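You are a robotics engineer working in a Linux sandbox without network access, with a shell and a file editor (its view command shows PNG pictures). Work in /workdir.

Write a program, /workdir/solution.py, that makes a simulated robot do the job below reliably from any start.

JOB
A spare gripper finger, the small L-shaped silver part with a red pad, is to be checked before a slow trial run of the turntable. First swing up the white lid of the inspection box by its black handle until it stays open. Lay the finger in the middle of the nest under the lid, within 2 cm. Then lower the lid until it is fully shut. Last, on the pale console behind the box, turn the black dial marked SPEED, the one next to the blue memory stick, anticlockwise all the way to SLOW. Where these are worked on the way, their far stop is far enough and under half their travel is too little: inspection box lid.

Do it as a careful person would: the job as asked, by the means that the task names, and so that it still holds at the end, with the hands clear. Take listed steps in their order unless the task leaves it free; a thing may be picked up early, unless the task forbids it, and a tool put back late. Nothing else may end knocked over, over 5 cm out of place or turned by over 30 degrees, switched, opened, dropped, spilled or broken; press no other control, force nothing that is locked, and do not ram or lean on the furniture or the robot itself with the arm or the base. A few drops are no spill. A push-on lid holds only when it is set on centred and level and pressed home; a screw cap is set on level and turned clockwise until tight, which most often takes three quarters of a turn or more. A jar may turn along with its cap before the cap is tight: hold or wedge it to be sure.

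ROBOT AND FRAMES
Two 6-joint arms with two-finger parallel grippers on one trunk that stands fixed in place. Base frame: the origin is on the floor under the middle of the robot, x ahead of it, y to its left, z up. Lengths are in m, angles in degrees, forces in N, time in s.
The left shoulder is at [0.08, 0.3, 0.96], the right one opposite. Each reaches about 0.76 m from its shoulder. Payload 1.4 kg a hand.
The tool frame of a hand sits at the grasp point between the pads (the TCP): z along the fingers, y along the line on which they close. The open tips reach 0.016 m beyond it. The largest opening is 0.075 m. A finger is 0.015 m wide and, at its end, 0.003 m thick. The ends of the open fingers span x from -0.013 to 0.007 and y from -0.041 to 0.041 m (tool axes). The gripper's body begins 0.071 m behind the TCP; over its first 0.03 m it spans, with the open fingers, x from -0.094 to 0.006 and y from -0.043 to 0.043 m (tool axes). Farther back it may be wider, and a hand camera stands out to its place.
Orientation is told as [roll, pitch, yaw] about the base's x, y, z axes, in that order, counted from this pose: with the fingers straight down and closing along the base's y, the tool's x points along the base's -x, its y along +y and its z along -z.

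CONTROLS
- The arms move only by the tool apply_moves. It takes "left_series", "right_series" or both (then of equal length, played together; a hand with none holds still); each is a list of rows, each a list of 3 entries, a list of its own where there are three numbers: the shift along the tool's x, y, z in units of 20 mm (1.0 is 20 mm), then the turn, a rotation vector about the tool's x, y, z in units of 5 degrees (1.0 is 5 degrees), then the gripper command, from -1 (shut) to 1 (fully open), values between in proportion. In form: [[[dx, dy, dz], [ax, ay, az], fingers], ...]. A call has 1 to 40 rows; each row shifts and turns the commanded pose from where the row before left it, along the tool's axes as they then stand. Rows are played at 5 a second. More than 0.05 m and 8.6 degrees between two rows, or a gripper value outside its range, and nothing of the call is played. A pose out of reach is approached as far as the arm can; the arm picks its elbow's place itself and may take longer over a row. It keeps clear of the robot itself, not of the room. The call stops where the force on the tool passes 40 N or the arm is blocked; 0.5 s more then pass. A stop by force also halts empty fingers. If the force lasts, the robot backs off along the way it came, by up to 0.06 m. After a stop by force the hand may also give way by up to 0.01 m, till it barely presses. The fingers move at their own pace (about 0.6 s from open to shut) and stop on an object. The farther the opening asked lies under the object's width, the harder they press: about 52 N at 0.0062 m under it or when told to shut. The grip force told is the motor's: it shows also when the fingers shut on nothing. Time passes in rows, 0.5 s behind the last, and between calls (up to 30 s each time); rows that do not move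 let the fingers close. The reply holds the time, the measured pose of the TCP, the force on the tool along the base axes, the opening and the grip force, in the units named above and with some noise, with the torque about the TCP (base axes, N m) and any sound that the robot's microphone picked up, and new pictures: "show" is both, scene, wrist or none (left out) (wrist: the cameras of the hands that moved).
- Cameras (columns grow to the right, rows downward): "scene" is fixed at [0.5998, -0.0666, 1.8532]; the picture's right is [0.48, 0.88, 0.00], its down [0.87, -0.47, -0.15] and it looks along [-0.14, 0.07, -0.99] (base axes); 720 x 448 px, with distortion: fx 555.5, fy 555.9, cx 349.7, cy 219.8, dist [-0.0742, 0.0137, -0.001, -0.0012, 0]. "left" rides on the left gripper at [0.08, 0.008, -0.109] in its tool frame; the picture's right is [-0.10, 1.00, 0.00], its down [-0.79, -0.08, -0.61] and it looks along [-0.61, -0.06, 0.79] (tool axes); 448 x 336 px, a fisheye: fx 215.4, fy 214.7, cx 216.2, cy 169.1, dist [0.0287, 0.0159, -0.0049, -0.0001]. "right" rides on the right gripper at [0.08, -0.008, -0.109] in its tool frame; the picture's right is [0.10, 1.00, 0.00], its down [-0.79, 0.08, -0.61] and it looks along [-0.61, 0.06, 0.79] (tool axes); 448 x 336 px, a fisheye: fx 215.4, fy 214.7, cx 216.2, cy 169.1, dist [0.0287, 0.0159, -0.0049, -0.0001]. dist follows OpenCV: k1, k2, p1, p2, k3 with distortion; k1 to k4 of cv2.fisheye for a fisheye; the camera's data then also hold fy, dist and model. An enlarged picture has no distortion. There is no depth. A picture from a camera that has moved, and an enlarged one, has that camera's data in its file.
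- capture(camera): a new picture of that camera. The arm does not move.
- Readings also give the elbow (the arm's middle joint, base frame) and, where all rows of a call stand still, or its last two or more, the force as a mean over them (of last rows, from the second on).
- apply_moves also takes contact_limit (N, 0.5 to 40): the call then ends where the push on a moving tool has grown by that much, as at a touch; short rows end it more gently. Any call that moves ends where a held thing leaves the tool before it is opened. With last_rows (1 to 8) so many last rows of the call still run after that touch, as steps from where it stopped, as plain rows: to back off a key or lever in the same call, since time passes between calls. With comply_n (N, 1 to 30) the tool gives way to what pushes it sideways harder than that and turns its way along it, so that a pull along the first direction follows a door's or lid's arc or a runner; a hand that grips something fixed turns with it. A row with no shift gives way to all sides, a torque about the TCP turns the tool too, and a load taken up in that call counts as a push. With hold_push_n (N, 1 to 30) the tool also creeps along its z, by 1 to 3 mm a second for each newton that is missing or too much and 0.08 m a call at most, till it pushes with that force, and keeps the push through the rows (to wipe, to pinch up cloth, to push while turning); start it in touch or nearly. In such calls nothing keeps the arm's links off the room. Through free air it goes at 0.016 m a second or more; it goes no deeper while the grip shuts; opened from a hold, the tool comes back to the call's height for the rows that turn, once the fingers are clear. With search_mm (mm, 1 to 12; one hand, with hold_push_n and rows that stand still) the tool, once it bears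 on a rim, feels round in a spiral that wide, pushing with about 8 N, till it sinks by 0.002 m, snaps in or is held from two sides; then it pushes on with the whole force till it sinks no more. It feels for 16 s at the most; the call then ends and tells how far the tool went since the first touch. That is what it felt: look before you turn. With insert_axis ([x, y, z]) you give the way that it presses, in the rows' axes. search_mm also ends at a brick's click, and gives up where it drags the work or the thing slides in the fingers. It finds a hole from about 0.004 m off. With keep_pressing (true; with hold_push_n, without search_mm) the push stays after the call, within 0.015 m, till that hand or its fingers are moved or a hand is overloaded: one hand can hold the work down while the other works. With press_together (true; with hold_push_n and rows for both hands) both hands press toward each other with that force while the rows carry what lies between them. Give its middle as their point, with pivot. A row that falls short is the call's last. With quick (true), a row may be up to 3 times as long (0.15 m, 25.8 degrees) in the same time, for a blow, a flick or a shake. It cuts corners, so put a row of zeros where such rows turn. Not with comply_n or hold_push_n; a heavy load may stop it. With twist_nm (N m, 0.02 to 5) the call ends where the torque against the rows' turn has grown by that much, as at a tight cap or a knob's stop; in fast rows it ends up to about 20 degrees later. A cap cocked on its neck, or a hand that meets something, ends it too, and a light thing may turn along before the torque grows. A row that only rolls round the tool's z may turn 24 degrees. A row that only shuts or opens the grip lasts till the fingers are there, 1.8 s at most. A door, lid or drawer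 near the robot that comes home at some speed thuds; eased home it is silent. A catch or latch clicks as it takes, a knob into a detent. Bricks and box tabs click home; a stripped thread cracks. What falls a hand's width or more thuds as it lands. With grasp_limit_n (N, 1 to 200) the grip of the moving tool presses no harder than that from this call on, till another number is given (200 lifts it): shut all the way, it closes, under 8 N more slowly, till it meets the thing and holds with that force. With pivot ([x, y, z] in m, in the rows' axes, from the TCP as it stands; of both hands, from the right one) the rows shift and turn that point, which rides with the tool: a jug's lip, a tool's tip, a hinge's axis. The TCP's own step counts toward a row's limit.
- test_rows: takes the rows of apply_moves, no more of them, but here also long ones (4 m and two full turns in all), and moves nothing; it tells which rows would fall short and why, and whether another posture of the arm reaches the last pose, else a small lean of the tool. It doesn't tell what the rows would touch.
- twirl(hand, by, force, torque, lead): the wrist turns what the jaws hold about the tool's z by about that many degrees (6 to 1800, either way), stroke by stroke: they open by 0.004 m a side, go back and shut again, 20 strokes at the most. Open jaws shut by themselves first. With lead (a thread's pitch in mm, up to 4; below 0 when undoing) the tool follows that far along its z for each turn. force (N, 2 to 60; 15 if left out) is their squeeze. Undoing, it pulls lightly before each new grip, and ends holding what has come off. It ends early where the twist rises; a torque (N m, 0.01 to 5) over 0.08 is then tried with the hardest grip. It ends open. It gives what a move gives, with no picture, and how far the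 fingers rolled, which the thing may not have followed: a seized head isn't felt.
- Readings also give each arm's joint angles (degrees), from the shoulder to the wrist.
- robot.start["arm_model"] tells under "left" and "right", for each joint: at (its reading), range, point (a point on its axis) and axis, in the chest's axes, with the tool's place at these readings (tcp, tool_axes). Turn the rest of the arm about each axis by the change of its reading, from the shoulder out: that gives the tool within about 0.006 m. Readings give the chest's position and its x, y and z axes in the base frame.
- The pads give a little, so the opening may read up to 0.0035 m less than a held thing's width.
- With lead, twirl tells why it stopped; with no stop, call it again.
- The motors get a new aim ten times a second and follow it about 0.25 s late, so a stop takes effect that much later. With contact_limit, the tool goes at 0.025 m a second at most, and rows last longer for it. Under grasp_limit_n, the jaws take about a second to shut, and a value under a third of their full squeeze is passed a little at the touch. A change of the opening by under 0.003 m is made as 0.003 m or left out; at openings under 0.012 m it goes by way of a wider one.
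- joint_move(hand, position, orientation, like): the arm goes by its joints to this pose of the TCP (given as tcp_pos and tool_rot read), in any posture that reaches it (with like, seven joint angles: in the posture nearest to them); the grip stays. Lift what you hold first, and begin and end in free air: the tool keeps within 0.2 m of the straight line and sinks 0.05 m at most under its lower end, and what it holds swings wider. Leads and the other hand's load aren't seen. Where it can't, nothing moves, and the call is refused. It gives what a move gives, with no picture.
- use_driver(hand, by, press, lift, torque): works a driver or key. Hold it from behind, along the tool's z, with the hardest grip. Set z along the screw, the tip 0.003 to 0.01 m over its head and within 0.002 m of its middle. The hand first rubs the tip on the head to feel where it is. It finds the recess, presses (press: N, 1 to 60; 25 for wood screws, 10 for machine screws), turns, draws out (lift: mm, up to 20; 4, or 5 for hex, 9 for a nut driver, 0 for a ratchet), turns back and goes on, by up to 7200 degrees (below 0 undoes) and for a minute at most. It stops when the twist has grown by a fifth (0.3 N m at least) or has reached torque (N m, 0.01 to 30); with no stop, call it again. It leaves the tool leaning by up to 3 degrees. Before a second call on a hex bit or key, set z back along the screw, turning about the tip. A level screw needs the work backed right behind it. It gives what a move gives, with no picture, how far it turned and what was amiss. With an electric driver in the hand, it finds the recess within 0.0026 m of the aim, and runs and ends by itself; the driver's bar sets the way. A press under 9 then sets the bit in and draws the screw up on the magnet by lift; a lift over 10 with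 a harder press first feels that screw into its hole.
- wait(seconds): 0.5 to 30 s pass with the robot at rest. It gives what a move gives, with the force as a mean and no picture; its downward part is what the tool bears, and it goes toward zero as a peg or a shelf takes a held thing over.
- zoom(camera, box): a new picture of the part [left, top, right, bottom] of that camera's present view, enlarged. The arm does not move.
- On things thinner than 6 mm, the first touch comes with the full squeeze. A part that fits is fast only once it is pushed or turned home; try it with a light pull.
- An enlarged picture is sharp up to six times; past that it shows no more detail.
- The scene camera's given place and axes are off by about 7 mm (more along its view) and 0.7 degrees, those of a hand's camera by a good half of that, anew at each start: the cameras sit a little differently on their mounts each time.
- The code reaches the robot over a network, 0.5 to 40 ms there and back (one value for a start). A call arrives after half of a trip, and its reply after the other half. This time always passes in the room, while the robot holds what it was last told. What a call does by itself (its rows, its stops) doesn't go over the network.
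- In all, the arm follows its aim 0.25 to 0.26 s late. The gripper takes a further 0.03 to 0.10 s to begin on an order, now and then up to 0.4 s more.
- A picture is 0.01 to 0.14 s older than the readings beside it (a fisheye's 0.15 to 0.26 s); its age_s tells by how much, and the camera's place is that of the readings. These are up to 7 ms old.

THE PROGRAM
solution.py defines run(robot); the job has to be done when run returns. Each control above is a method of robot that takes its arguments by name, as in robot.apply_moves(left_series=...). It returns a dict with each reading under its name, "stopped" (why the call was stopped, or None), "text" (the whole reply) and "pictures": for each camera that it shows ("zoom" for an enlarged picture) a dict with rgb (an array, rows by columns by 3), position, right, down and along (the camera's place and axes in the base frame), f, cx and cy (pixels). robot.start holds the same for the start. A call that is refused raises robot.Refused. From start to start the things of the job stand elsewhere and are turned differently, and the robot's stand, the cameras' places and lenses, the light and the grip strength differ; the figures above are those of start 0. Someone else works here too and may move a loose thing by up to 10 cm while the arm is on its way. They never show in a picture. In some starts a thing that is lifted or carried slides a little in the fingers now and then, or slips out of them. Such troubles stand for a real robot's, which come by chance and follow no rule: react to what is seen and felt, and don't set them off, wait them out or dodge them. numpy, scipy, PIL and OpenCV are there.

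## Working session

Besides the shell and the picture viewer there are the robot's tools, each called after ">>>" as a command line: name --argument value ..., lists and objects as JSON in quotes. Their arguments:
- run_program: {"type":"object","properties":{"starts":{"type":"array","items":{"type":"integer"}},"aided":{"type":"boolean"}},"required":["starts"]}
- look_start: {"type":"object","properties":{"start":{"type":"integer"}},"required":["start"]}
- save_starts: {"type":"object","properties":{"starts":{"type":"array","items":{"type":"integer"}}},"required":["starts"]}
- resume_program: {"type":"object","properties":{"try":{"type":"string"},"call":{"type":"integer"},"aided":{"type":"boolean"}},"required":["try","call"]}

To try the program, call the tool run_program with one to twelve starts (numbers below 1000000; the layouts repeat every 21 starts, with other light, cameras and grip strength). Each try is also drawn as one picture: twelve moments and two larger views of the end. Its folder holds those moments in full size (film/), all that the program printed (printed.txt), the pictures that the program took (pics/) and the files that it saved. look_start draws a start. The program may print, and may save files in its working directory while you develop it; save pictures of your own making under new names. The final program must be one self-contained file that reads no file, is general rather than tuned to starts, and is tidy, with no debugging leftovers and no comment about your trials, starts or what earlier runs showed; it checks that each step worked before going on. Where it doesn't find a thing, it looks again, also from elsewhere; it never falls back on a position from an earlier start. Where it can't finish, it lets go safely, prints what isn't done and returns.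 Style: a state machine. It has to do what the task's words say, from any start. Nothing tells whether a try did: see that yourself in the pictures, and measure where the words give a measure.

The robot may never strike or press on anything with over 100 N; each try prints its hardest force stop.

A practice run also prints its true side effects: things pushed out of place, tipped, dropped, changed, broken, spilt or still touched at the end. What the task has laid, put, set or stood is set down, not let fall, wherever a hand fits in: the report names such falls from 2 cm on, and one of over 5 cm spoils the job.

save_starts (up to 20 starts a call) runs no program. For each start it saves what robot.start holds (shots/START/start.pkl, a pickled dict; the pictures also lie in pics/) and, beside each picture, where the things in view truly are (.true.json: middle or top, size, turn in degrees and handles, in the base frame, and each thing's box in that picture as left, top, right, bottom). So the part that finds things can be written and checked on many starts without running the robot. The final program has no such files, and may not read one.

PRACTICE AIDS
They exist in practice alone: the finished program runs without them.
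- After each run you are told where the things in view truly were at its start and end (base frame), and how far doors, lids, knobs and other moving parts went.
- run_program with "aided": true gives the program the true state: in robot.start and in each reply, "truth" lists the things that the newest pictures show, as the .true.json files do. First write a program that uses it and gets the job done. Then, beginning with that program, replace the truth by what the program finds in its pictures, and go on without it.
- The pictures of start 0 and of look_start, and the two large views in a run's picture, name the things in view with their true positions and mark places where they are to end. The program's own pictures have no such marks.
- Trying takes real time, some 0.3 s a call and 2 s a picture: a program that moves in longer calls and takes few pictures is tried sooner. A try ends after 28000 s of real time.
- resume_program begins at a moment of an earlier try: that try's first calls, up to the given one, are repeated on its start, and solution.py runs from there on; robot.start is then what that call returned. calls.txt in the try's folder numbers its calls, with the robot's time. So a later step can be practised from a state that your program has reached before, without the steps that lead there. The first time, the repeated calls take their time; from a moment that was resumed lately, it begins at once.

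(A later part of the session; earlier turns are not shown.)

>>> run_program --starts '[301,303,304,305,306,307,308,310]'

```text
start 301: the program ran to its end; ended at 292 s after 100 calls; force stops 0; side effects: none; picture: runs/020_start301/film.png
truly, at the start (base frame, m): inspection box lid middle [0.64, 0.066, 0.874], turned to -0.0 degrees (shut 0.0, open 95.0); gripper finger middle [0.64, 0.256, 0.808], turned -90.0 degrees; speed dial middle [0.632, -0.256, 0.872], turned to 50.0 degrees (shut 0.0, open 100.0); check button middle [0.59, 0.153, 0.831], slid to -0.0 (shut 0.0, open 0.003); memory stick middle [0.57, -0.256, 0.89], turned -180.0 degrees; save button middle [0.578, -0.145, 0.863], slid to -0.0 (shut 0.0, open 0.003); reset button middle [0.63, -0.145, 0.863], slid to -0.0 (shut 0.0, open 0.003); home button middle [0.682, -0.145, 0.863], slid to -0.0 (shut 0.0, open 0.003); direction dial middle [0.714, -0.256, 0.872], turned to 0.0 degrees (shut 0.0, open 90.0); socket screw middle [0.772, 0.145, 0.805], turned 68.0 degrees
truly, at the end (base frame, m): inspection box lid middle [0.64, 0.066, 0.874], turned to -0.0 degrees (shut 0.0, open 95.0); gripper finger middle [0.643, 0.06, 0.832], turned -149.0 degrees; inspection box nest top [0.64, 0.063, 0.824], turned -180.0 degrees; speed dial middle [0.632, -0.256, 0.872], turned to -0.0 degrees (shut 0.0, open 100.0); memory stick middle [0.57, -0.256, 0.89], turned -180.0 degrees; save button middle [0.578, -0.145, 0.863], slid to -0.0 (shut 0.0, open 0.003); check button middle [0.59, 0.153, 0.831], slid to -0.0 (shut 0.0, open 0.003); reset button middle [0.63, -0.145, 0.863], slid to -0.0 (shut 0.0, open 0.003); home button middle [0.682, -0.145, 0.863], slid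 to -0.0 (shut 0.0, open 0.003); direction dial middle [0.714, -0.256, 0.872], turned to 0.0 degrees (shut 0.0, open 90.0)
truly, parts that move: inspection box lid turns from 0 (shut) to 95 (open) degrees: -0 at the start, -0 to 88.5 on the way, -0 at the end; speed dial turns from 0 (shut) to 100 (open) degrees: 50 at the start, -0 to 50 on the way, -0 at the end; check button slides from 0 (shut) to 3 (open) mm: -0 at the start, -0 to -0 on the way, -0 at the end; save button slides from 0 (shut) to 3 (open) mm: -0 at the start, -0 to -0 on the way, -0 at the end; reset button slides from 0 (shut) to 3 (open) mm: -0 at the start, -0 to -0 on the way, -0 at the end; home button slides from 0 (shut) to 3 (open) mm: -0 at the start, -0 to -0 on the way, -0 at the end; direction dial turns from 0 (shut) to 90 (open) degrees: 0 at the start, 0 to 0 on the way, 0 at the end; start button slides from 0 (shut) to 3 (open) mm: -0 at the start, -0 to -0 on the way, -0 at the end
Could not turn the SPEED dial to SLOW: something is in the right arm's way.

start 303: the program ran to its end; ended at 297 s after 109 calls; force stops 0; side effects: none; picture: runs/020_start303/film.png
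truly, at the start (base frame, m): inspection box lid middle [0.59, 0.066, 0.874], turned to -0.0 degrees (shut 0.0, open 95.0); gripper finger middle [0.727, 0.263, 0.808], turned -90.0 degrees; speed dial middle [0.582, -0.256, 0.872], turned to 50.0 degrees (shut 0.0, open 100.0); check button middle [0.54, 0.153, 0.831], slid to -0.0 (shut 0.0, open 0.003); memory stick middle [0.52, -0.256, 0.89], turned -180.0 degrees; save button middle [0.528, -0.145, 0.863], slid to -0.0 (shut 0.0, open 0.003); reset button middle [0.58, -0.145, 0.863], slid to -0.0 (shut 0.0, open 0.003); direction dial middle [0.664, -0.256, 0.872], turned to 0.0 degrees (shut 0.0, open 90.0); home button middle [0.632, -0.145, 0.863], slid to -0.0 (shut 0.0, open 0.003); socket screw middle [0.722, 0.145, 0.805], turned 68.0 degrees; socket screw middle [0.728, 0.078, 0.805], turned -112.0 degrees; start button middle [0.684, -0.145, 0.863], slid to -0.0 (shut 0.0, open 0.003); mode dial middle [0.741, -0.256, 0.872], turned to 0.0 degrees (shut 0.0, open 90.0)
truly, at the end (base frame, m): inspection box lid middle [0.59, 0.066, 0.874], turned to -0.0 degrees (shut 0.0, open 95.0); gripper finger middle [0.592, 0.066, 0.832], turned -159.0 degrees; inspection box nest top [0.59, 0.063, 0.824], turned -180.0 degrees; speed dial middle [0.582, -0.256, 0.872], turned to -0.0 degrees (shut 0.0, open 100.0); memory stick middle [0.52, -0.256, 0.89], turned 180.0 degrees; save button middle [0.528, -0.145, 0.863], slid to -0.0 (shut 0.0, open 0.003); check button middle [0.54, 0.153, 0.831], slid to -0.0 (shut 0.0, open 0.003); reset button middle [0.58, -0.145, 0.863], slid to -0.0 (shut 0.0, open 0.003); home button middle [0.632, -0.145, 0.863], slid to -0.0 (shut 0.0, open 0.003); direction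 dial middle [0.664, -0.256, 0.872], turned to 0.0 degrees (shut 0.0, open 90.0); start button middle [0.684, -0.145, 0.863], slid to -0.0 (shut 0.0, open 0.003)
truly, parts that move: inspection box lid turns from 0 (shut) to 95 (open) degrees: -0 at the start, -0 to 95 on the way, -0 at the end; speed dial turns from 0 (shut) to 100 (open) degrees: 50 at the start, -0 to 50 on the way, -0 at the end; check button slides from 0 (shut) to 3 (open) mm: -0 at the start, -0 to -0 on the way, -0 at the end; save button slides from 0 (shut) to 3 (open) mm: -0 at the start, -0 to -0 on the way, -0 at the end; reset button slides from 0 (shut) to 3 (open) mm: -0 at the start, -0 to -0 on the way, -0 at the end; direction dial turns from 0 (shut) to 90 (open) degrees: 0 at the start, 0 to 0 on the way, 0 at the end; home button slides from 0 (shut) to 3 (open) mm: -0 at the start, -0 to -0 on the way, -0 at the end; start button slides from 0 (shut) to 3 (open) mm: -0 at the start, -0 to -0 on the way, -0 at the end
Could not pick up the finger: the finger is no longer where it was.

start 304: the program ran to its end; ended at 219 s after 87 calls; force stops 0; side effects: none; picture: runs/020_start304/film.png
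truly, at the start (base frame, m): inspection box lid middle [0.59, 0.066, 0.874], turned to -0.0 degrees (shut 0.0, open 95.0); gripper finger middle [0.648, 0.247, 0.808], turned -90.0 degrees; speed dial middle [0.582, -0.256, 0.872], turned to 50.0 degrees (shut 0.0, open 100.0); check button middle [0.54, 0.153, 0.831], slid to -0.0 (shut 0.0, open 0.003); memory stick middle [0.52, -0.256, 0.89], turned -180.0 degrees; save button middle [0.528, -0.145, 0.863], slid to -0.0 (shut 0.0, open 0.003); reset button middle [0.58, -0.145, 0.863], slid to -0.0 (shut 0.0, open 0.003); direction dial middle [0.664, -0.256, 0.872], turned to 0.0 degrees (shut 0.0, open 90.0); home button middle [0.632, -0.145, 0.863], slid to -0.0 (shut 0.0, open 0.003); socket screw middle [0.722, 0.145, 0.805], turned 68.0 degrees; socket screw middle [0.728, 0.078, 0.805], turned -112.0 degrees; start button middle [0.684, -0.145, 0.863], slid to -0.0 (shut 0.0, open 0.003); mode dial middle [0.741, -0.256, 0.872], turned to 0.0 degrees (shut 0.0, open 90.0)
truly, at the end (base frame, m): inspection box lid middle [0.59, 0.066, 0.874], turned to -0.0 degrees (shut 0.0, open 95.0); gripper finger middle [0.591, 0.064, 0.832], turned -159.0 degrees; inspection box nest top [0.59, 0.063, 0.824], turned -180.0 degrees; speed dial middle [0.582, -0.256, 0.872], turned to -0.0 degrees (shut 0.0, open 100.0); memory stick middle [0.52, -0.256, 0.89], turned -180.0 degrees; save button middle [0.528, -0.145, 0.863], slid to -0.0 (shut 0.0, open 0.003); check button middle [0.54, 0.153, 0.831], slid to -0.0 (shut 0.0, open 0.003); reset button middle [0.58, -0.145, 0.863], slid to -0.0 (shut 0.0, open 0.003); home button middle [0.632, -0.145, 0.863], slid to -0.0 (shut 0.0, open 0.003); direction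 dial middle [0.664, -0.256, 0.872], turned to 0.0 degrees (shut 0.0, open 90.0); start button middle [0.684, -0.145, 0.863], slid to -0.0 (shut 0.0, open 0.003)
truly, parts that move: inspection box lid turns from 0 (shut) to 95 (open) degrees: -0 at the start, -0 to 93.4 on the way, -0 at the end; speed dial turns from 0 (shut) to 100 (open) degrees: 50 at the start, -0 to 50 on the way, -0 at the end; check button slides from 0 (shut) to 3 (open) mm: -0 at the start, -0 to -0 on the way, -0 at the end; save button slides from 0 (shut) to 3 (open) mm: -0 at the start, -0 to -0 on the way, -0 at the end; reset button slides from 0 (shut) to 3 (open) mm: -0 at the start, -0 to -0 on the way, -0 at the end; direction dial turns from 0 (shut) to 90 (open) degrees: 0 at the start, 0 to 0 on the way, 0 at the end; home button slides from 0 (shut) to 3 (open) mm: -0 at the start, -0 to -0 on the way, -0 at the end; start button slides from 0 (shut) to 3 (open) mm: -0 at the start, -0 to -0 on the way, -0 at the end

start 305: the program ran to its end; ended at 230 s after 81 calls; force stops 0; side effects: none; picture: runs/020_start305/film.png
truly, at the start (base frame, m): inspection box lid middle [0.59, 0.066, 0.874], turned to -0.0 degrees (shut 0.0, open 95.0); gripper finger middle [0.638, 0.263, 0.808], turned -90.0 degrees; speed dial middle [0.582, -0.256, 0.872], turned to 50.0 degrees (shut 0.0, open 100.0); check button middle [0.54, 0.153, 0.831], slid to -0.0 (shut 0.0, open 0.003); memory stick middle [0.52, -0.256, 0.89], turned -180.0 degrees; save button middle [0.528, -0.145, 0.863], slid to -0.0 (shut 0.0, open 0.003); reset button middle [0.58, -0.145, 0.863], slid to -0.0 (shut 0.0, open 0.003); direction dial middle [0.664, -0.256, 0.872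], turned to 0.0 degrees (shut 0.0, open 90.0); home button middle [0.632, -0.145, 0.863], slid to -0.0 (shut 0.0, open 0.003); socket screw middle [0.722, 0.145, 0.805], turned 68.0 degrees; start button middle [0.684, -0.145, 0.863], slid to -0.0 (shut 0.0, open 0.003); socket screw middle [0.728, 0.078, 0.805], turned -112.0 degrees; mode dial middle [0.741, -0.256, 0.872], turned to 0.0 degrees (shut 0.0, open 90.0)
truly, at the end (base frame, m): inspection box lid middle [0.59, 0.066, 0.874], turned to -0.0 degrees (shut 0.0, open 95.0); gripper finger middle [0.594, 0.066, 0.832], turned -160.0 degrees; inspection box nest top [0.59, 0.063, 0.824], turned -180.0 degrees; speed dial middle [0.582, -0.256, 0.872], turned to -0.0 degrees (shut 0.0, open 100.0); memory stick middle [0.52, -0.256, 0.89], turned -180.0 degrees; save button middle [0.528, -0.145, 0.863], slid to -0.0 (shut 0.0, open 0.003); check button middle [0.54, 0.153, 0.831], slid to -0.0 (shut 0.0, open 0.003); reset button middle [0.58, -0.145, 0.863], slid to -0.0 (shut 0.0, open 0.003); home button middle [0.632, -0.145, 0.863], slid to -0.0 (shut 0.0, open 0.003); direction dial middle [0.664, -0.256, 0.872], turned to 0.0 degrees (shut 0.0, open 90.0); start button middle [0.684, -0.145, 0.863], slid to -0.0 (shut 0.0, open 0.003)
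truly, parts that move: inspection box lid turns from 0 (shut) to 95 (open) degrees: -0 at the start, -0 to 93.6 on the way, -0 at the end; speed dial turns from 0 (shut) to 100 (open) degrees: 50 at the start, -0 to 50.3 on the way, -0 at the end; check button slides from 0 (shut) to 3 (open) mm: -0 at the start, -0 to -0 on the way, -0 at the end; save button slides from 0 (shut) to 3 (open) mm: -0 at the start, -0 to -0 on the way, -0 at the end; reset button slides from 0 (shut) to 3 (open) mm: -0 at the start, -0 to -0 on the way, -0 at the end; direction dial turns from 0 (shut) to 90 (open) degrees: 0 at the start, 0 to 0 on the way, 0 at the end; home button slides from 0 (shut) to 3 (open) mm: -0 at the start, -0 to -0 on the way, -0 at the end; start button slides from 0 (shut) to 3 (open) mm: -0 at the start, -0 to -0 on the way, -0 at the end

start 306: the program ran to its end; ended at 230 s after 87 calls; force stops 0; side effects: none; picture: runs/020_start306/film.png
truly, at the start (base frame, m): inspection box lid middle [0.59, 0.016, 0.874], turned to -0.0 degrees (shut 0.0, open 95.0); gripper finger middle [0.653, 0.235, 0.808], turned -90.0 degrees; speed dial middle [0.582, -0.306, 0.872], turned to 50.0 degrees (shut 0.0, open 100.0); memory stick middle [0.52, -0.306, 0.89], turned -180.0 degrees; save button middle [0.528, -0.195, 0.863], slid to -0.0 (shut 0.0, open 0.003); check button middle [0.54, 0.103, 0.831], slid to -0.0 (shut 0.0, open 0.003); reset button middle [0.58, -0.195, 0.863], slid to -0.0 (shut 0.0, open 0.003); home button middle [0.632, -0.195, 0.863], slid to -0.0 (shut 0.0, open 0.003); direction dial middle [0.664, -0.306, 0.872], turned to 0.0 degrees (shut 0.0, open 90.0); socket screw middle [0.722, 0.095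, 0.805], turned 68.0 degrees; start button middle [0.684, -0.195, 0.863], slid to -0.0 (shut 0.0, open 0.003); socket screw middle [0.728, 0.028, 0.805], turned -112.0 degrees; mode dial middle [0.741, -0.306, 0.872], turned to 0.0 degrees (shut 0.0, open 90.0)
truly, at the end (base frame, m): inspection box lid middle [0.59, 0.016, 0.874], turned to -0.0 degrees (shut 0.0, open 95.0); gripper finger middle [0.591, 0.016, 0.832], turned -160.0 degrees; inspection box nest top [0.59, 0.013, 0.824], turned -180.0 degrees; speed dial middle [0.582, -0.306, 0.872], turned to -0.0 degrees (shut 0.0, open 100.0); memory stick middle [0.52, -0.306, 0.89], turned -180.0 degrees; save button middle [0.528, -0.195, 0.863], slid to -0.0 (shut 0.0, open 0.003); reset button middle [0.58, -0.195, 0.863], slid to -0.0 (shut 0.0, open 0.003); check button middle [0.54, 0.103, 0.831], slid to -0.0 (shut 0.0, open 0.003); home button middle [0.632, -0.195, 0.863], slid to -0.0 (shut 0.0, open 0.003); direction dial middle [0.664, -0.306, 0.872], turned to 0.0 degrees (shut 0.0, open 90.0); start button middle [0.684, -0.195, 0.863], slid to -0.0 (shut 0.0, open 0.003)
truly, parts that move: inspection box lid turns from 0 (shut) to 95 (open) degrees: -0 at the start, -0 to 94.1 on the way, -0 at the end; speed dial turns from 0 (shut) to 100 (open) degrees: 50 at the start, -0 to 50 on the way, -0 at the end; save button slides from 0 (shut) to 3 (open) mm: -0 at the start, -0 to -0 on the way, -0 at the end; check button slides from 0 (shut) to 3 (open) mm: -0 at the start, -0 to -0 on the way, -0 at the end; reset button slides from 0 (shut) to 3 (open) mm: -0 at the start, -0 to -0 on the way, -0 at the end; home button slides from 0 (shut) to 3 (open) mm: -0 at the start, -0 to -0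 on the way, -0 at the end; direction dial turns from 0 (shut) to 90 (open) degrees: 0 at the start, 0 to 0 on the way, 0 at the end; start button slides from 0 (shut) to 3 (open) mm: -0 at the start, -0 to -0 on the way, -0 at the end

start 307: the program ran to its end; ended at 217 s after 82 calls; force stops 0; side effects: none; picture: runs/020_start307/film.png
truly, at the start (base frame, m): inspection box lid middle [0.59, 0.066, 0.874], turned to -0.0 degrees (shut 0.0, open 95.0); gripper finger middle [0.626, 0.303, 0.808], turned -90.0 degrees; speed dial middle [0.582, -0.256, 0.872], turned to 50.0 degrees (shut 0.0, open 100.0); check button middle [0.54, 0.153, 0.831], slid to -0.0 (shut 0.0, open 0.003); memory stick middle [0.52, -0.256, 0.89], turned -180.0 degrees; save button middle [0.528, -0.145, 0.863], slid to -0.0 (shut 0.0, open 0.003); reset button middle [0.58, -0.145, 0.863], slid to -0.0 (shut 0.0, open 0.003); direction dial middle [0.664, -0.256, 0.872], turned to 0.0 degrees (shut 0.0, open 90.0); home button middle [0.632, -0.145, 0.863], slid to -0.0 (shut 0.0, open 0.003); socket screw middle [0.722, 0.145, 0.805], turned 68.0 degrees; start button middle [0.684, -0.145, 0.863], slid to -0.0 (shut 0.0, open 0.003); socket screw middle [0.728, 0.078, 0.805], turned -112.0 degrees; mode dial middle [0.741, -0.256, 0.872], turned to 0.0 degrees (shut 0.0, open 90.0)
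truly, at the end (base frame, m): inspection box lid middle [0.59, 0.066, 0.874], turned to 0.0 degrees (shut 0.0, open 95.0); gripper finger middle [0.595, 0.065, 0.832], turned -163.0 degrees; inspection box nest top [0.59, 0.063, 0.824], turned -180.0 degrees; speed dial middle [0.582, -0.256, 0.872], turned to -0.0 degrees (shut 0.0, open 100.0); memory stick middle [0.52, -0.256, 0.89], turned -180.0 degrees; save button middle [0.528, -0.145, 0.863], slid to -0.0 (shut 0.0, open 0.003); check button middle [0.54, 0.153, 0.831], slid to -0.0 (shut 0.0, open 0.003); reset button middle [0.58, -0.145, 0.863], slid to -0.0 (shut 0.0, open 0.003); home button middle [0.632, -0.145, 0.863], slid to -0.0 (shut 0.0, open 0.003); direction dial middle [0.664, -0.256, 0.872], turned to 0.0 degrees (shut 0.0, open 90.0); start button middle [0.684, -0.145, 0.863], slid to -0.0 (shut 0.0, open 0.003)
truly, parts that move: inspection box lid turns from 0 (shut) to 95 (open) degrees: -0 at the start, -0 to 94.9 on the way, 0 at the end; speed dial turns from 0 (shut) to 100 (open) degrees: 50 at the start, -0 to 50 on the way, -0 at the end; check button slides from 0 (shut) to 3 (open) mm: -0 at the start, -0 to -0 on the way, -0 at the end; save button slides from 0 (shut) to 3 (open) mm: -0 at the start, -0 to -0 on the way, -0 at the end; reset button slides from 0 (shut) to 3 (open) mm: -0 at the start, -0 to -0 on the way, -0 at the end; direction dial turns from 0 (shut) to 90 (open) degrees: 0 at the start, 0 to 0 on the way, 0 at the end; home button slides from 0 (shut) to 3 (open) mm: -0 at the start, -0 to -0 on the way, -0 at the end; start button slides from 0 (shut) to 3 (open) mm: -0 at the start, -0 to -0 on the way, -0 at the end

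start 308: the program ran to its end; ended at 341 s after 124 calls; force stops 0; side effects: none; picture: runs/020_start308/film.png
truly, at the start (base frame, m): inspection box lid middle [0.59, 0.116, 0.874], turned to -0.0 degrees (shut 0.0, open 95.0); gripper finger middle [0.735, 0.292, 0.808], turned -90.0 degrees; speed dial middle [0.582, -0.206, 0.872], turned to 50.0 degrees (shut 0.0, open 100.0); check button middle [0.54, 0.203, 0.831], slid to -0.0 (shut 0.0, open 0.003); memory stick middle [0.52, -0.206, 0.89], turned -180.0 degrees; save button middle [0.528, -0.095, 0.863], slid to -0.0 (shut 0.0, open 0.003); reset button middle [0.58, -0.095, 0.863], slid to -0.0 (shut 0.0, open 0.003); socket screw middle [0.722, 0.195, 0.805], turned 68.0 degrees; direction dial middle [0.664, -0.206, 0.872], turned to 0.0 degrees (shut 0.0, open 90.0); socket screw middle [0.728, 0.128, 0.805], turned -112.0 degrees; home button middle [0.632, -0.095, 0.863], slid to -0.0 (shut 0.0, open 0.003); start button middle [0.684, -0.095, 0.863], slid to -0.0 (shut 0.0, open 0.003); mode dial middle [0.741, -0.206, 0.872], turned to 0.0 degrees (shut 0.0, open 90.0)
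truly, at the end (base frame, m): inspection box lid middle [0.59, 0.116, 0.874], turned to -0.0 degrees (shut 0.0, open 95.0); gripper finger middle [0.592, 0.111, 0.832], turned -170.0 degrees; inspection box nest top [0.59, 0.113, 0.824], turned -180.0 degrees; speed dial middle [0.582, -0.206, 0.872], turned to -0.0 degrees (shut 0.0, open 100.0); memory stick middle [0.52, -0.206, 0.89], turned -180.0 degrees; check button middle [0.54, 0.203, 0.831], slid to -0.0 (shut 0.0, open 0.003); save button middle [0.528, -0.095, 0.863], slid to -0.0 (shut 0.0, open 0.003); reset button middle [0.58, -0.095, 0.863], slid to -0.0 (shut 0.0, open 0.003); direction dial middle [0.664, -0.206, 0.872], turned to 0.0 degrees (shut 0.0, open 90.0); home button middle [0.632, -0.095, 0.863], slid to -0.0 (shut 0.0, open 0.003)
truly, parts that move: inspection box lid turns from 0 (shut) to 95 (open) degrees: -0 at the start, -0 to 91.4 on the way, -0 at the end; speed dial turns from 0 (shut) to 100 (open) degrees: 50 at the start, -0 to 50 on the way, -0 at the end; check button slides from 0 (shut) to 3 (open) mm: -0 at the start, -0 to -0 on the way, -0 at the end; save button slides from 0 (shut) to 3 (open) mm: -0 at the start, -0 to -0 on the way, -0 at the end; reset button slides from 0 (shut) to 3 (open) mm: -0 at the start, -0 to -0 on the way, -0 at the end; direction dial turns from 0 (shut) to 90 (open) degrees: 0 at the start, 0 to 0 on the way, 0 at the end; home button slides from 0 (shut) to 3 (open) mm: -0 at the start, -0 to -0 on the way, -0 at the end; start button slides from 0 (shut) to 3 (open) mm: -0 at the start, -0 to -0 on the way, -0 at the end
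Could not pick up the finger: the finger is no longer where it was.
Could not lay the finger in the nest: the left arm stopped short (stopped in row 6 (left hand): the held thing left the tool; the commanded pose is now the measured one).

start 310: the program ran to its end; ended at 230 s after 77 calls; force stops 0; side effects: none; picture: runs/020_start310/film.png
truly, at the start (base frame, m): inspection box lid middle [0.64, 0.116, 0.874], turned to -0.0 degrees (shut 0.0, open 95.0); gripper finger middle [0.642, 0.271, 0.808], turned -90.0 degrees; speed dial middle [0.632, -0.206, 0.872], turned to 50.0 degrees (shut 0.0, open 100.0); check button middle [0.59, 0.203, 0.831], slid to -0.0 (shut 0.0, open 0.003); memory stick middle [0.57, -0.206, 0.89], turned -180.0 degrees; save button middle [0.578, -0.095, 0.863], slid to -0.0 (shut 0.0, open 0.003); reset button middle [0.63, -0.095, 0.863], slid to -0.0 (shut 0.0, open 0.003); socket screw middle [0.772, 0.195, 0.805], turned 68.0 degrees; direction dial middle [0.714, -0.206, 0.872], turned to 0.0 degrees (shut 0.0, open 90.0); socket screw middle [0.778, 0.128, 0.805], turned -112.0 degrees; home button middle [0.682, -0.095, 0.863], slid to -0.0 (shut 0.0, open 0.003)
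truly, at the end (base frame, m): inspection box lid middle [0.64, 0.116, 0.874], turned to -0.0 degrees (shut 0.0, open 95.0); speed dial middle [0.632, -0.206, 0.872], turned to -0.0 degrees (shut 0.0, open 100.0); memory stick middle [0.57, -0.206, 0.89], turned -180.0 degrees; check button middle [0.59, 0.203, 0.831], slid to -0.0 (shut 0.0, open 0.003); save button middle [0.578, -0.095, 0.863], slid to -0.0 (shut 0.0, open 0.003); reset button middle [0.63, -0.095, 0.863], slid to -0.0 (shut 0.0, open 0.003); direction dial middle [0.714, -0.206, 0.872], turned to 0.0 degrees (shut 0.0, open 90.0)
truly, parts that move: inspection box lid turns from 0 (shut) to 95 (open) degrees: -0 at the start, -0 to 94.6 on the way, -0 at the end; speed dial turns from 0 (shut) to 100 (open) degrees: 50 at the start, -0 to 50 on the way, -0 at the end; check button slides from 0 (shut) to 3 (open) mm: -0 at the start, -0 to -0 on the way, -0 at the end; save button slides from 0 (shut) to 3 (open) mm: -0 at the start, -0 to -0 on the way, -0 at the end; reset button slides from 0 (shut) to 3 (open) mm: -0 at the start, -0 to -0 on the way, -0 at the end; direction dial turns from 0 (shut) to 90 (open) degrees: 0 at the start, 0 to 0 on the way, 0 at the end; home button slides from 0 (shut) to 3 (open) mm: -0 at the start, -0 to -0 on the way, -0 at the end; start button slides from 0 (shut) to 3 (open) mm: -0 at the start, -0 to -0 on the way, -0 at the end
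```

```bash
cd /workdir/runs; sed -n '/TURN_DIAL/,$p' 020_start301/log.txt | cut -c1-240; echo; sed -n '/FIND_FINGER/,/SHUT_LID/p' 020_start303/log.txt | cut -c1-220; echo; sed -n '/FIND_FINGER/,/SHUT_LID/p' 020_start308/log.txt | cut -c1-220; grep -c THUD 020*/log.txt
```

```text
TURN_DIAL 122.7 177.3
   look right moved [-0.3  2.4  1.8] dq [-0.6  0.8 -0.6  3.4 -2.6 -5. ] share [0.42] mount 0.76
   dial 50.9 share 0.33
  plan right 3.255199281232678 [40.94134013 25.         35.         20.          0.        ]
TROUBLE something is in the right arm's way
TURN_DIAL 122.7 215.6
   look right moved [-0.2  0.4 -0.6] dq [-0.5  0.9 -0.7  3.3 -2.5 -5.1] share [0.4] mount 0.76
   dial 51.1 share 0.33
  plan right 3.378757382479023 [41.10830186 25.         35.         20.          0.        ]
   look right moved [-0.6 -1.4  0.3] dq [-0.6  0.8 -0.7  3.5 -2.4 -5. ] share [0.5] mount 0.76
      approach [-0.5  1.5  1.3] [-5.7, -0.7, 0.3]
      settle [ 1.4 -0.4 -2.1] [4.6, 1.9, 3.9]
      settle [-3.5 -0.5 -1.6] [-0.8, -0.6, -2.1]
      settle [3.3 1.  0.2] [-6.4, -1.1, -1.3]
   at dial t 259.2 at [  -8.1 -317.4  889.8] hd -81 pitch 25 aim-tool [ 1. -1. -6.] F [-6.4, -1.1, -1.3] T [0.01, -0.02, 0.01] open 0.0297 gf 0.0 []
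   gripped t 261.5 at [ -11.  -317.7  889. ] hd -81 pitch 25 aim-tool [ 4. -1. -5.] F [-7.8, -0.8, 0.6] T [0.01, 0.02, -0.1] open 0.0138 gf 12.7 []
   turned t 266.1 at [ -13.9 -318.6  891.4] hd -36 pitch 36 aim-tool [2. 3. 4.] F [7.0, 2.2, 1.1] T [0.15, 0.1, -0.41] open 0.0105 gf 17.7 ['heard: click']
   look right moved [0.4 1.4 0.5] dq [-0.5  0.8 -0.7  3.3 -2.4 -5.1] share [0.42] mount 0.76
   dial -0.9 share 0.38
CLEAR 122.7 280.9

FIND_FINGER 6.3 58.1
   tile [0.04 0.22 0.8 ] share 0.54 [136.3 196.6 808.1] yaw 0 up 1
TAKE_FINGER 6.3 65.5
   look left moved [ 0.6 -9.3  0.8] dq [ 0.2  0.2 -0.2 -1.6  1.3 -0. ] share [0.43, 0.43] mount 0.49
  plan left 2.6758997968040705 (0.03, 0.052, 'hd 0 pitch 46', 'hd -70 pitch 46')
   look left moved [ 2.8 -2.   1.5] dq [ 0.6  0.1 -0.2 -2.   1.7  0.9] share [0.35] mount 0.49
   close share 0.02 [137.  196.2 808.4] yaw 2 up 1
TROUBLE the finger is no longer where it was
FIND_FINGER 89.2 65.5
   tile [0.14 0.2  0.8 ] share 0.46 [186.8 275.7 808.2] yaw -9 up 1
TAKE_FINGER 94.2 65.5
  plan left inf None
DRAW_FINGER 94.2 65.5
  plan left 3.23393552029744 [(array([0.207, 0.292, 0.822]), array([ 0.91,  0.24, -0.34])), (array([0.114, 0.254, 0.822]), array([ 0.91,  0.24, -0.34]))]
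   look left moved [0. 0. 0.] dq [ 0.6  0.1 -0.2 -2.   1.7  0.9] share [0.0] mount 0.49
   close share 0.39 [188.8 274.9 807.3] yaw -9 up 1
      settle [0.6 1.  2.1] [-4.3, 0.7, 0.9]
      settle [ 0.7 -1.4  1.1] [-6.3, -0.6, 2.2]
      settle [ 0.8 -0.7  2.6] [2.7, 0.4, -0.9]
   down t 114.6 at [208.9 293.1 822.5] hd 58 pitch 19 aim-tool [ -1.   1. -11.] F [-6.8, -0.4, 2.4] T [0.06, 0.12, -0.04] open 0.0 gf 38.7 []
   drawn t 120.3 at [118.3 255.6 822.9] hd 59 pitch 18 aim-tool [-1. -4.  3.] F [4.3, 1.0, -2.5] T [0.02, -0.01, -0.05] open 0.0 gf 38.8 []
FIND_FINGER 121.8 65.5
   tile [0.1  0.24 0.8 ] share 0.48 [120.6 237.1 807.8] yaw -19 up 1
TAKE_FINGER 130.5 65.5
  plan left 2.4995096809313937 (0.03, 0.052, 'hd -19 pitch 43', 'hd -70 pitch 43')
   look left moved [-0.2 -0.6 -0.8] dq [ 0.6  0.1 -0.2 -1.8  1.6  1.2] share [0.39] mount 0.49
   close share 0.52 [120.9 238.  808.2] yaw -19 up 1
      approach [ 0.1  0.5 -1.7] [1.1, -0.3, 1.5]
      settle [ 0.4  0.8 -0.2] [-2.4, -0.3, -0.5]
   at finger t 148.6 at [ 93.6 248.3 819.3] hd -19 pitch 43 aim-tool [ 1. -1.  7.] F [-2.4, -0.3, -0.5] T [0.01, -0.05, -0.07] open 0.052 gf 0.0 []
   gripped t 150.5 at [ 93.7 247.4 820.3] hd -18 pitch 43 aim-tool [ 1. -0.  6.] F [11.2, 1.5, -0.1] T [0.03, 0.06, -0.03] open 0.0289 gf 31.4 []
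LAY_FINGER 150.5 65.5
   lifted t 151.6 at [ 92.9 247.1 831.8] hd -18 pitch 43 aim-tool [ 2. -1. 10.] F [-0.9, 0.8, -1.8] T [0.01, -0.1, -0.06] open 0.0289 gf 31.1 []
   carried t 156.6 at [-11.8  28.1 859.7] hd -70 pitch 42 aim-tool [-2. -2. -6.] F [-6.4, 1.8, -1.4] T [0.03, -0.01, 0.07] open 0.0289 gf 30.9 []
   look left moved [-1.2  0.5  0.7] dq [ 0.7 -0.1  0.  -1.8  1.9  1.2] share [0.37] mount 0.49
      settle [ 1.1 -1.3  1.1] [-11.8, 0.9, -2.0]
      settle [ 0.3 -0.6 -0.1] [5.1, -1.4, -1.2]
   down t 162.5 at [-10.3  29.4 843.9] hd -69 pitch 43 aim-tool [ -1.   1. -11.] F [-4.0, 0.2, 1.3] T [0.07, 0.07, -0.01] open 0.0289 gf 30.8 []
FIND_FINGER 165.5 65.5
   tile [0.  0.  0.8] share 0.53 [  1.7  -0.3 831.9] yaw -69 up 1
SHUT_LID 169.8 65.5

FIND_FINGER 7.1 60.4
   tile [0.04 0.22 0.8 ] share 0.54 [144.4 174.1 808. ] yaw 0 up 1
TAKE_FINGER 7.1 70.0
   look left moved [ -1.  -19.4  -8.1] dq [ 0.2  0.3  0.   1.9 -2.   3.4] share [0.32, 0.32] mount 0.54
  plan left 2.0959286924848874 (0.03, 0.052, 'hd 0 pitch 43', 'hd -80 pitch 43')
   look left moved [-0.1  3.7  1.8] dq [-0.1  0.3 -0.2  1.5 -2.2  3. ] share [0.34] mount 0.54
   close share 0.00 [144.5 174.  808.1] yaw 0 up 1
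TROUBLE the finger is no longer where it was
FIND_FINGER 98.2 70.0
   tile [0.14 0.18 0.8 ] share 0.55 [223.8 221.2 808.1] yaw 5 up 1
TAKE_FINGER 103.2 70.0
  plan left inf None
DRAW_FINGER 103.2 70.0
  plan left 3.012594619066252 [(array([0.218, 0.22 , 0.822]), array([ 0.91, -0.24, -0.34])), (array([0.118, 0.219, 0.822]), array([ 0.91, -0.24, -0.34]))]
   look left moved [-1.7  1.  -1.1] dq [-0.3  0.3  0.1  1.6 -2.4  2.8] share [0.36] mount 0.54
   close share 0.53 [224.  226.7 810.9] yaw 6 up 1
      settle [ 1.  -0.2  3.7] [1.1, 0.3, 0.4]
      settle [ 0.3  0.5 -0.3] [1.0, -0.8, 1.0]
   down t 123.4 at [219.4 226.3 824.6] hd -58 pitch 18 aim-tool [ -2.   2. -13.] F [-8.2, -0.6, 3.4] T [-0.06, 0.13, 0.05] open 0.0 gf 37.9 []
   drawn t 129.2 at [122.5 223.9 825. ] hd -57 pitch 18 aim-tool [-3.  2.  1.] F [5.8, -0.3, -2.8] T [0.01, 0.06, 0.07] open 0.0 gf 38.4 []
FIND_FINGER 130.7 70.0
   tile [0.12 0.22 0.8 ] share 0.51 [140.3 222.2 807.9] yaw 7 up 1
TAKE_FINGER 143.0 70.0
  plan left 2.1243887850208614 (0.03, 0.052, 'hd 7 pitch 43', 'hd -80 pitch 43')
   look left moved [ 1.1 -1.2  2.1] dq [-0.2  0.1 -0.   1.5 -2.6  2.8] share [0.38] mount 0.54
   close share 0.37 [142.2 225.9 808.6] yaw 7 up 1
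      approach [1.1 1.2 3.9] [-15.3, -0.5, 0.5]
      settle [ 0.9  0.8 -0.5] [6.1, 0.0, -1.9]
      settle [ 1.  -2.2  0.2] [-0.3, 1.3, -2.4]
      settle [-0.1 -2.2 -0.6] [4.6, -0.5, -1.5]
   at finger t 162.1 at [112.9 220.2 819.7] hd 7 pitch 43 aim-tool [-0.  1.  6.] F [4.6, -0.5, -1.5] T [-0.01, -0.06, 0.06] open 0.052 gf 0.0 []
   gripped t 164.1 at [111.4 220.7 819.6] hd 7 pitch 43 aim-tool [1. 1. 6.] F [-2.4, -0.3, 0.5] T [0.0, -0.08, 0.03] open 0.0294 gf 27.1 []
LAY_FINGER 164.1 70.0
   lifted t 165.2 at [111.5 221.8 836.4] hd 7 pitch 42 aim-tool [ 2.  1. 10.] F [-0.3, 0.5, -1.4] T [0.0, -0.01, 0.04] open 0.0294 gf 27.4 []
ODD left 167.6 ['stopped in row 6 (left hand): the held thing left the tool; the commanded pose is now the measured one'] [ 99.  98. -84.] [-42.   2. -45.] [  1.  53.  63.  21.  79. -18.]
[[ -1.  61.  51.  22.  92.  -3.]
 [  2.  51.  64.  23.  76. -22.]
 [  5.  51.  64.  32.  62. -43.]
 [ 10.  57.  52.  53.  53. -68.]]
TROUBLE the left arm stopped short (stopped in row 6 (left hand): the held thing left the tool; the commanded pose is now the measured one)
FIND_FINGER 171.0 70.0
   tile [0.1  0.16 0.8 ] share 0.50 [113.6 179.8 808. ] yaw -6 up 1
TAKE_FINGER 175.4 70.0
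  plan left 1.8681017800451143 (0.03, 0.052, 'hd -6 pitch 43', 'hd -80 pitch 43')
   look left moved [ 0.  -0.1 -0.5] dq [-0.2  0.2 -0.1  1.6 -2.6  2.9] share [0.27] mount 0.54
   close share 0.34 [112.6 182.3 809.5] yaw -6 up 1
      approach [-1.  -0.5 -2.8] [1.7, 0.4, 0.8]
      settle [-1.2  0.5 -2.6] [-2.4, -0.9, 0.8]
      settle [ 0.   0.8 -0. ] [-13.0, 0.5, 0.7]
   at finger t 192.9 at [ 83.5 186.2 821. ] hd -6 pitch 43 aim-tool [-1. -1. -7.] F [-13.0, 0.5, 0.7] T [0.02, -0.1, 0.02] open 0.052 gf 0.0 []
   gripped t 194.9 at [ 84.8 185.8 824.5] hd -6 pitch 43 aim-tool [ -3.  -1. -10.] F [-3.2, 0.4, 1.1] T [0.03, -0.01, 0.0] open 0.0292 gf 25.6 []
LAY_FINGER 194.9 70.0
   lifted t 196.2 at [ 84.1 185.9 852. ] hd -6 pitch 42 aim-tool [ 2. -1. 10.] F [0.6, 1.0, -2.2] T [-0.01, 0.02, -0.02] open 0.0292 gf 26.3 []
   carried t 200.3 at [ -3.1  27.3 864.1] hd -80 pitch 43 aim-tool [-2. -2. -6.] F [0.7, -0.1, -0.2] T [0.07, 0.07, 0.07] open 0.0292 gf 26.7 []
   look left moved [-2.2  1.2 -1.1] dq [-0.1  0.4 -0.4  2.3 -2.4  3.2] share [0.37] mount 0.54
      settle [1.  0.1 0.4] [-9.4, 1.3, -1.3]
   down t 205.4 at [ -5.2  22.9 847.2] hd -80 pitch 43 aim-tool [ -1.   1. -12.] F [0.9, 0.8, 2.4] T [0.04, 0.17, 0.0] open 0.0292 gf 26.2 []
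FIND_FINGER 208.5 70.0
   tile [0.  0.  0.8] share 0.47 [  1.9  -4.9 832. ] yaw -80 up 1
SHUT_LID 212.8 70.0
020_start301/log.txt:0
020_start303/log.txt:0
020_start304/log.txt:0
020_start305/log.txt:0
020_start306/log.txt:0
020_start307/log.txt:1
020_start308/log.txt:0
020_start310/log.txt:0
```

```bash
cd /workdir/runs; awk '$2>176 && $2<262' 020_start301/calls.txt; ls 020_start301/film 020_start301/pics | head -60; grep -h "settle\|approach" 020*/log.txt | head -0; for s in 301 304 305 306 307 310; do echo $s; grep "approach\|settle\|at handle\|at dial\|at finger" 020_start$s/log.txt | cut -c1-75; done
```

```text
66 176.2 s apply_moves
67 177.3 s wait
68 177.3 s capture
69 191.3 s apply_moves
70 192.3 s wait
71 192.3 s capture
72 194.3 s zoom
73 209.0 s apply_moves
74 213.3 s apply_moves
75 214.0 s apply_moves
76 215.6 s apply_moves
77 228.3 s apply_moves
78 231.7 s apply_moves
79 232.7 s wait
80 232.8 s capture
81 234.3 s zoom
82 248.2 s apply_moves
83 251.9 s apply_moves
84 252.9 s wait
85 253.0 s capture
86 255.0 s apply_moves
87 256.3 s apply_moves
88 257.3 s apply_moves
89 258.2 s apply_moves
90 259.2 s apply_moves
91 261.5 s apply_moves
020_start301/film:
00_0s.png
01_13s.png
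02_33s.png
03_47s.png
04_77s.png
05_97s.png
06_118s.png
07_144s.png
08_176s.png
09_209s.png
10_262s.png
11_292s.png

020_start301/pics:
000_left.json
000_left.png
000_right.json
000_right.png
000_scene.json
000_scene.png
006_right.json
006_right.png
010_right.json
010_right.png
029_right.json
029_right.png
032_zoom.json
032_zoom.png
036_left.json
036_left.png
040_left.json
040_left.png
041_zoom.json
041_zoom.png
053_left.json
053_left.png
063_zoom.json
063_zoom.png
067_right.json
067_right.png
071_right.json
071_right.png
088_right.json
088_right.png
092_right.json
092_right.png
093_zoom.json
093_zoom.png
103_right.json
103_right.png
104_zoom.json
104_zoom.png
109_right.json
109_right.png
124_right.json
124_right.png
125_zoom.json
125_zoom.png
301
      approach [-1.  -1.2 -2.1] [-7.9, -6.8, 0.2]
      settle [0.2 0.9 1.2] [-8.4, -7.8, -0.7]
      settle [-1.2 -0.8 -3.3] [8.3, 6.3, -0.1]
      settle [-0.6 -0.8 -0.8] [-5.3, -5.4, -0.8]
   at handle t 29.8 at [  9.4  39.2 917.4] hd -0 pitch 59 aim-tool [-1.  1.
      approach [-1.8 -0.5 -3.1] [-2.2, 0.5, 1.7]
      settle [ 1.3 -1.6  0.7] [3.3, -0.9, -1.5]
      settle [0.1 2.5 1. ] [3.6, 0.0, -2.7]
      settle [ 1.4 -1.5  1.6] [0.4, -0.2, 1.8]
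   at finger t 100.0 at [-29.3 187.9 821.3] hd 0 pitch 46 aim-tool [-3.  1.
      settle [ 0.9 -0.1  1.4] [-1.1, 0.8, -3.0]
      settle [-0.8 -1.3 -0.5] [8.6, -1.3, 0.4]
      settle [-0.7  0.   0.4] [-10.0, 0.8, 1.2]
      approach [-0.3 -1.1  0.8] [-4.3, -2.1, 1.0]
      settle [ 0.1  1.3 -2.2] [-2.4, -1.1, 1.7]
      settle [0.1 1.  1.8] [-1.7, 0.2, -1.6]
      settle [0.3 0.6 2. ] [-0.2, -0.2, 0.3]
   at handle t 152.7 at [  10.3 -145.4  945.8] hd 1 pitch 17 aim-tool [ -1.
      approach [-0.5  1.5  1.3] [-5.7, -0.7, 0.3]
      settle [ 1.4 -0.4 -2.1] [4.6, 1.9, 3.9]
      settle [-3.5 -0.5 -1.6] [-0.8, -0.6, -2.1]
      settle [3.3 1.  0.2] [-6.4, -1.1, -1.3]
   at dial t 259.2 at [  -8.1 -317.4  889.8] hd -81 pitch 25 aim-tool [ 1. 
304
      approach [ 0.1 -0.4  1.1] [-6.4, -6.2, 0.3]
   at handle t 27.1 at [ 10.1  39.1 919.2] hd -0 pitch 63 aim-tool [ 2. -2.
      approach [ 0.2 -0.3  1.4] [-0.5, 0.0, 2.2]
      settle [ 0.2 -0.5  1.1] [-2.1, 0.4, 2.5]
      settle [ 0.9 -0.4  1.7] [-5.1, -0.5, 1.8]
      settle [ 1.3 -0.   0.8] [-2.0, -0.6, 3.6]
   at finger t 92.3 at [ 30.8 181.  821.6] hd -0 pitch 35 aim-tool [-3.  1.
      settle [-1.9  0.3 -3.2] [4.2, -1.0, -0.7]
      settle [ 1.1 -0.9  2.1] [9.9, -1.8, 0.5]
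      settle [-0.6 -0.1  2. ] [-7.2, 2.1, -0.9]
      approach [ 1.1 -0.3  2.8] [-3.7, -1.0, 1.3]
      settle [-0.   0.9 -1.8] [-0.3, 0.2, 2.7]
      settle [-0.7  0.9 -1.1] [2.3, 1.1, -2.7]
      settle [ 0.8 -2.   1.4] [1.6, 0.7, -1.3]
   at handle t 145.8 at [  10.8 -156.1  938.7] hd 1 pitch 15 aim-tool [ 0. 
      approach [-0.4  1.2  1.2] [-2.1, -0.9, -0.6]
      settle [0.5 1.7 1.4] [1.8, 0.4, -0.7]
      settle [ 0.9 -1.   0.3] [7.8, 1.4, 0.4]
      settle [-1.  -1.9 -0.1] [-8.6, -2.0, -1.2]
   at dial t 195.1 at [ -10.8 -320.2  889.9] hd -87 pitch 25 aim-tool [-1. 
305
      approach [-0.5  0.5 -0.9] [-7.5, -5.2, 0.3]
   at handle t 27.4 at [  9.5  40.  917.1] hd -0 pitch 63 aim-tool [ 2. -0.
      approach [ 0.6 -0.3  0.8] [0.9, 0.5, 1.1]
   at finger t 92.3 at [ 19.8 195.4 821.7] hd 0 pitch 35 aim-tool [-3. -0. 
      settle [-2.5  2.1 -2.6] [-9.4, 3.4, -1.0]
      settle [ 1.4 -1.   0.5] [8.5, -1.8, -0.7]
      settle [-0.9 -0.3  1. ] [6.7, -2.4, -1.4]
      approach [ 0.8 -0.5  0.7] [-4.0, -1.6, 2.7]
   at handle t 146.8 at [  10.8 -155.2  937.3] hd 1 pitch 14 aim-tool [ 1. 
      approach [-1.5 -0.2 -3.3] [-0.3, 1.4, 1.0]
      settle [-0.8  0.1 -1.5] [6.0, 2.1, -0.7]
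      settle [1.5 0.2 4. ] [3.3, 2.1, 0.9]
      settle [ 0.8  0.3 -2.2] [4.6, 1.8, 2.8]
   at dial t 200.8 at [  -8.9 -317.9  887.9] hd -91 pitch 24 aim-tool [-1. 
306
      approach [0.5 1.4 3.8] [-2.3, -2.0, 0.8]
      settle [-0.7  1.6 -0.8] [-0.7, 0.2, 1.0]
      settle [-0.4 -2.2 -2.1] [6.3, 5.6, -1.2]
      settle [ 0.1 -0.1 -0.3] [0.8, 0.5, -1.3]
   at handle t 32.8 at [ 10.1  39.9 917.9] hd 0 pitch 58 aim-tool [-1.  3. 
      approach [ 0.  -0.3  0.2] [0.4, -0.5, 1.9]
   at finger t 96.0 at [ 34.8 220.7 820.5] hd 1 pitch 35 aim-tool [-2.  1. 
      settle [-3.1  0.9 -4.9] [6.1, -2.1, -1.5]
      settle [1.7 0.5 3.9] [-1.5, 0.1, -2.4]
      settle [ 2.2 -1.   4.2] [-8.7, 3.2, -1.5]
      approach [ 0.9 -1.   2.3] [-3.9, -0.5, 1.3]
      settle [ 0.  -0.1 -1.6] [1.4, -1.7, -1.0]
      settle [-0.2  0.7  1.2] [2.3, 0.6, -2.7]
      settle [-0.3  0.2  0.5] [-0.5, 0.5, 2.1]
   at handle t 154.2 at [   9.7 -155.4  936.3] hd 0 pitch 14 aim-tool [-0. 
      approach [ 0.5 -0.1 -3.4] [7.8, 1.8, 0.2]
      settle [1.3 0.6 3.9] [5.2, 0.1, 1.3]
      settle [-0.7  0.2 -2.4] [-2.5, 0.7, 1.1]
      settle [-1.9  0.5 -1.5] [-6.3, -0.5, -1.4]
   at dial t 203.4 at [ -11.8 -318.5  888.8] hd -86 pitch 20 aim-tool [-1. 
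307
      approach [-0.5  0.4  1.3] [-5.9, -6.1, -0.7]
      settle [0.8 0.9 0.4] [-0.1, 1.3, 0.6]
      settle [ 0.  -1.3 -1.2] [-6.7, -6.1, -0.6]
      settle [0.5 0.8 0. ] [-4.7, -7.3, 0.2]
   at handle t 29.6 at [ 10.5  40.3 918.1] hd -0 pitch 63 aim-tool [-2.  2.
      approach [-0.   0.1 -0.3] [0.7, -1.0, 1.2]
   at finger t 92.4 at [  5.8 238.4 820.7] hd -0 pitch 43 aim-tool [-3.  3.
      settle [ 0.3  1.1 -0.1] [-7.5, 1.3, -0.5]
      approach [0.6 0.3 0.8] [-3.4, -2.1, 1.6]
   at handle t 142.7 at [  10.6 -155.2  936.7] hd 1 pitch 14 aim-tool [ 1. 
      approach [-1.5  1.8 -3.2] [7.2, 1.9, 0.1]
      settle [-0.6  1.6 -1.3] [-4.8, 0.0, -1.2]
      settle [ 1.9 -1.7  2.8] [-7.0, -1.6, -1.9]
      settle [ 0.9 -0.8  2.2] [5.1, 0.5, 0.4]
   at dial t 192.4 at [  -9.  -319.1  892.2] hd -85 pitch 25 aim-tool [0. 1
310
      approach [-0.2  0.5 -0.1] [-3.2, 1.1, 1.4]
   at handle t 26.3 at [-20.2  38.5 919.1] hd 0 pitch 85 aim-tool [ 1.  2. 
      approach [-0.2 -0.3  0.5] [0.9, 0.1, 1.1]
   at finger t 82.5 at [-28.5 155.7 821.2] hd -9 pitch 43 aim-tool [-3. -1.
      settle [-3.1  0.8 -5.5] [9.0, -0.7, -1.3]
      settle [ 2.  -0.7  4.6] [-5.5, 1.8, -0.8]
      settle [ 0.  -0.1 -0.9] [-7.0, 0.7, -0.1]
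      approach [0.6 0.3 2.9] [4.4, -5.8, -1.7]
      settle [ 0.3  0.5 -0.3] [-1.2, 0.7, 1.7]
   at handle t 135.3 at [  -9.7 -154.8  936.6] hd 179 pitch -4 aim-tool [  
      approach [0.1 0.5 1. ] [1.3, 0.2, 2.6]
   at dial t 201.4 at [ -12.2 -317.5  889.9] hd -72 pitch 33 aim-tool [-2. 
```

```bash
cd /workdir; cat > solution.py <<'E'
def run(robot):
    print(robot.start["text"])
    r=robot.capture(camera="right");robot.capture(camera="scene")
E
```

```text
(no output)
```

>>> resume_program --try "020_start301" --call 74

```text
start 301: the program ran to its end; ended at 213 s after 2 calls; force stops 0; side effects: speed dial is still touched; picture: runs/021_start301/film.png
truly, at the start (base frame, m): inspection box lid middle [0.64, 0.066, 0.874], turned to -0.0 degrees (shut 0.0, open 95.0); gripper finger middle [0.64, 0.256, 0.808], turned -90.0 degrees; speed dial middle [0.632, -0.256, 0.872], turned to 50.0 degrees (shut 0.0, open 100.0); check button middle [0.59, 0.153, 0.831], slid to -0.0 (shut 0.0, open 0.003); memory stick middle [0.57, -0.256, 0.89], turned -180.0 degrees; save button middle [0.578, -0.145, 0.863], slid to -0.0 (shut 0.0, open 0.003); reset button middle [0.63, -0.145, 0.863], slid to -0.0 (shut 0.0, open 0.003); home button middle [0.682, -0.145, 0.863], slid to -0.0 (shut 0.0, open 0.003); direction dial middle [0.714, -0.256, 0.872], turned to 0.0 degrees (shut 0.0, open 90.0); socket screw middle [0.772, 0.145, 0.805], turned 68.0 degrees
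truly, at the end (base frame, m): inspection box lid middle [0.64, 0.066, 0.874], turned to -0.0 degrees (shut 0.0, open 95.0); gripper finger middle [0.643, 0.06, 0.832], turned -149.0 degrees; speed dial middle [0.632, -0.256, 0.872], turned to 50.0 degrees (shut 0.0, open 100.0); memory stick middle [0.57, -0.256, 0.89], turned -180.0 degrees; direction dial middle [0.714, -0.256, 0.872], turned to 0.0 degrees (shut 0.0, open 90.0); reset button middle [0.63, -0.145, 0.863], slid to -0.0 (shut 0.0, open 0.003); save button middle [0.578, -0.145, 0.863], slid to -0.0 (shut 0.0, open 0.003); home button middle [0.682, -0.145, 0.863], slid to -0.0 (shut 0.0, open 0.003); start button middle [0.734, -0.145, 0.863], slid to -0.0 (shut 0.0, open 0.003); mode dial middle [0.791, -0.256, 0.872], turned to 0.0 degrees (shut 0.0, open 90.0); main switch middle [0.865, -0.256, 0.872], turned to 90.0 degrees (shut 0.0, open 90.0); emergency stop knob middle [0.914, -0.144, 0.891], slid to 0.0 (shut 0.0, open 0.008); iron plate middle [0.865, -0.015, 0.816], turned -178.0 degrees; check button middle [0.59, 0.153, 0.831], slid to -0.0 (shut 0.0, open 0.003); socket screw middle [0.778, 0.078, 0.805], turned -112.0 degrees; dust cap middle [0.985, -0.035, 0.813], turned -180.0 degrees
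truly, parts that move: inspection box lid turns from 0 (shut) to 95 (open) degrees: -0 at the start, -0 to 88.5 on the way, -0 at the end; speed dial turns from 0 (shut) to 100 (open) degrees: 50 at the start, 50 to 50 on the way, 50 at the end; check button slides from 0 (shut) to 3 (open) mm: -0 at the start, -0 to -0 on the way, -0 at the end; save button slides from 0 (shut) to 3 (open) mm: -0 at the start, -0 to -0 on the way, -0 at the end; reset button slides from 0 (shut) to 3 (open) mm: -0 at the start, -0 to -0 on the way, -0 at the end; home button slides from 0 (shut) to 3 (open) mm: -0 at the start, -0 to -0 on the way, -0 at the end; direction dial turns from 0 (shut) to 90 (open) degrees: 0 at the start, 0 to 0 on the way, 0 at the end; start button slides from 0 (shut) to 3 (open) mm: -0 at the start, -0 to -0 on the way, -0 at the end
clock: 213.3
left_tcp_pos: [0.2789, 0.3011, 0.9173]
left_tool_rot: [-0.2, -0.8, 0.2]
left_ft_force: [1.5, 0.0, 0.6]
left_wrist_torque: [0.0, -0.02, -0.01]
left_opening: 0.0751
left_grasp_force: 0.0
left_joint angles: [-0.4, -0.9, 0.0, 119.7, 60.3, 89.8, -0.2]
left_elbow: [0.0762, 0.3002, 1.224]
right_tcp_pos: [0.626, -0.2503, 0.9103]
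right_tool_rot: [22.9, -25.7, -95.0]
right_ft_force: [7.9, 0.7, 1.2]
right_wrist_torque: [-0.02, 0.08, 0.04]
right_opening: 0.027
right_grasp_force: 0.0
right_joint angles: [9.3, 55.1, 0.0, 42.7, 63.8, 118.9, 94.2]
right_elbow: [0.293, -0.2617, 1.1111]
right joints allow a turn about the tool's z of: [20.0, -20.0]
chest position: [0.0001, -0.0, 0.9598]
chest axes: [[1.0, 0.0, 0.0], [0.0, 1.0, 0.0], [0.0, 0.0, 1.0]]
```

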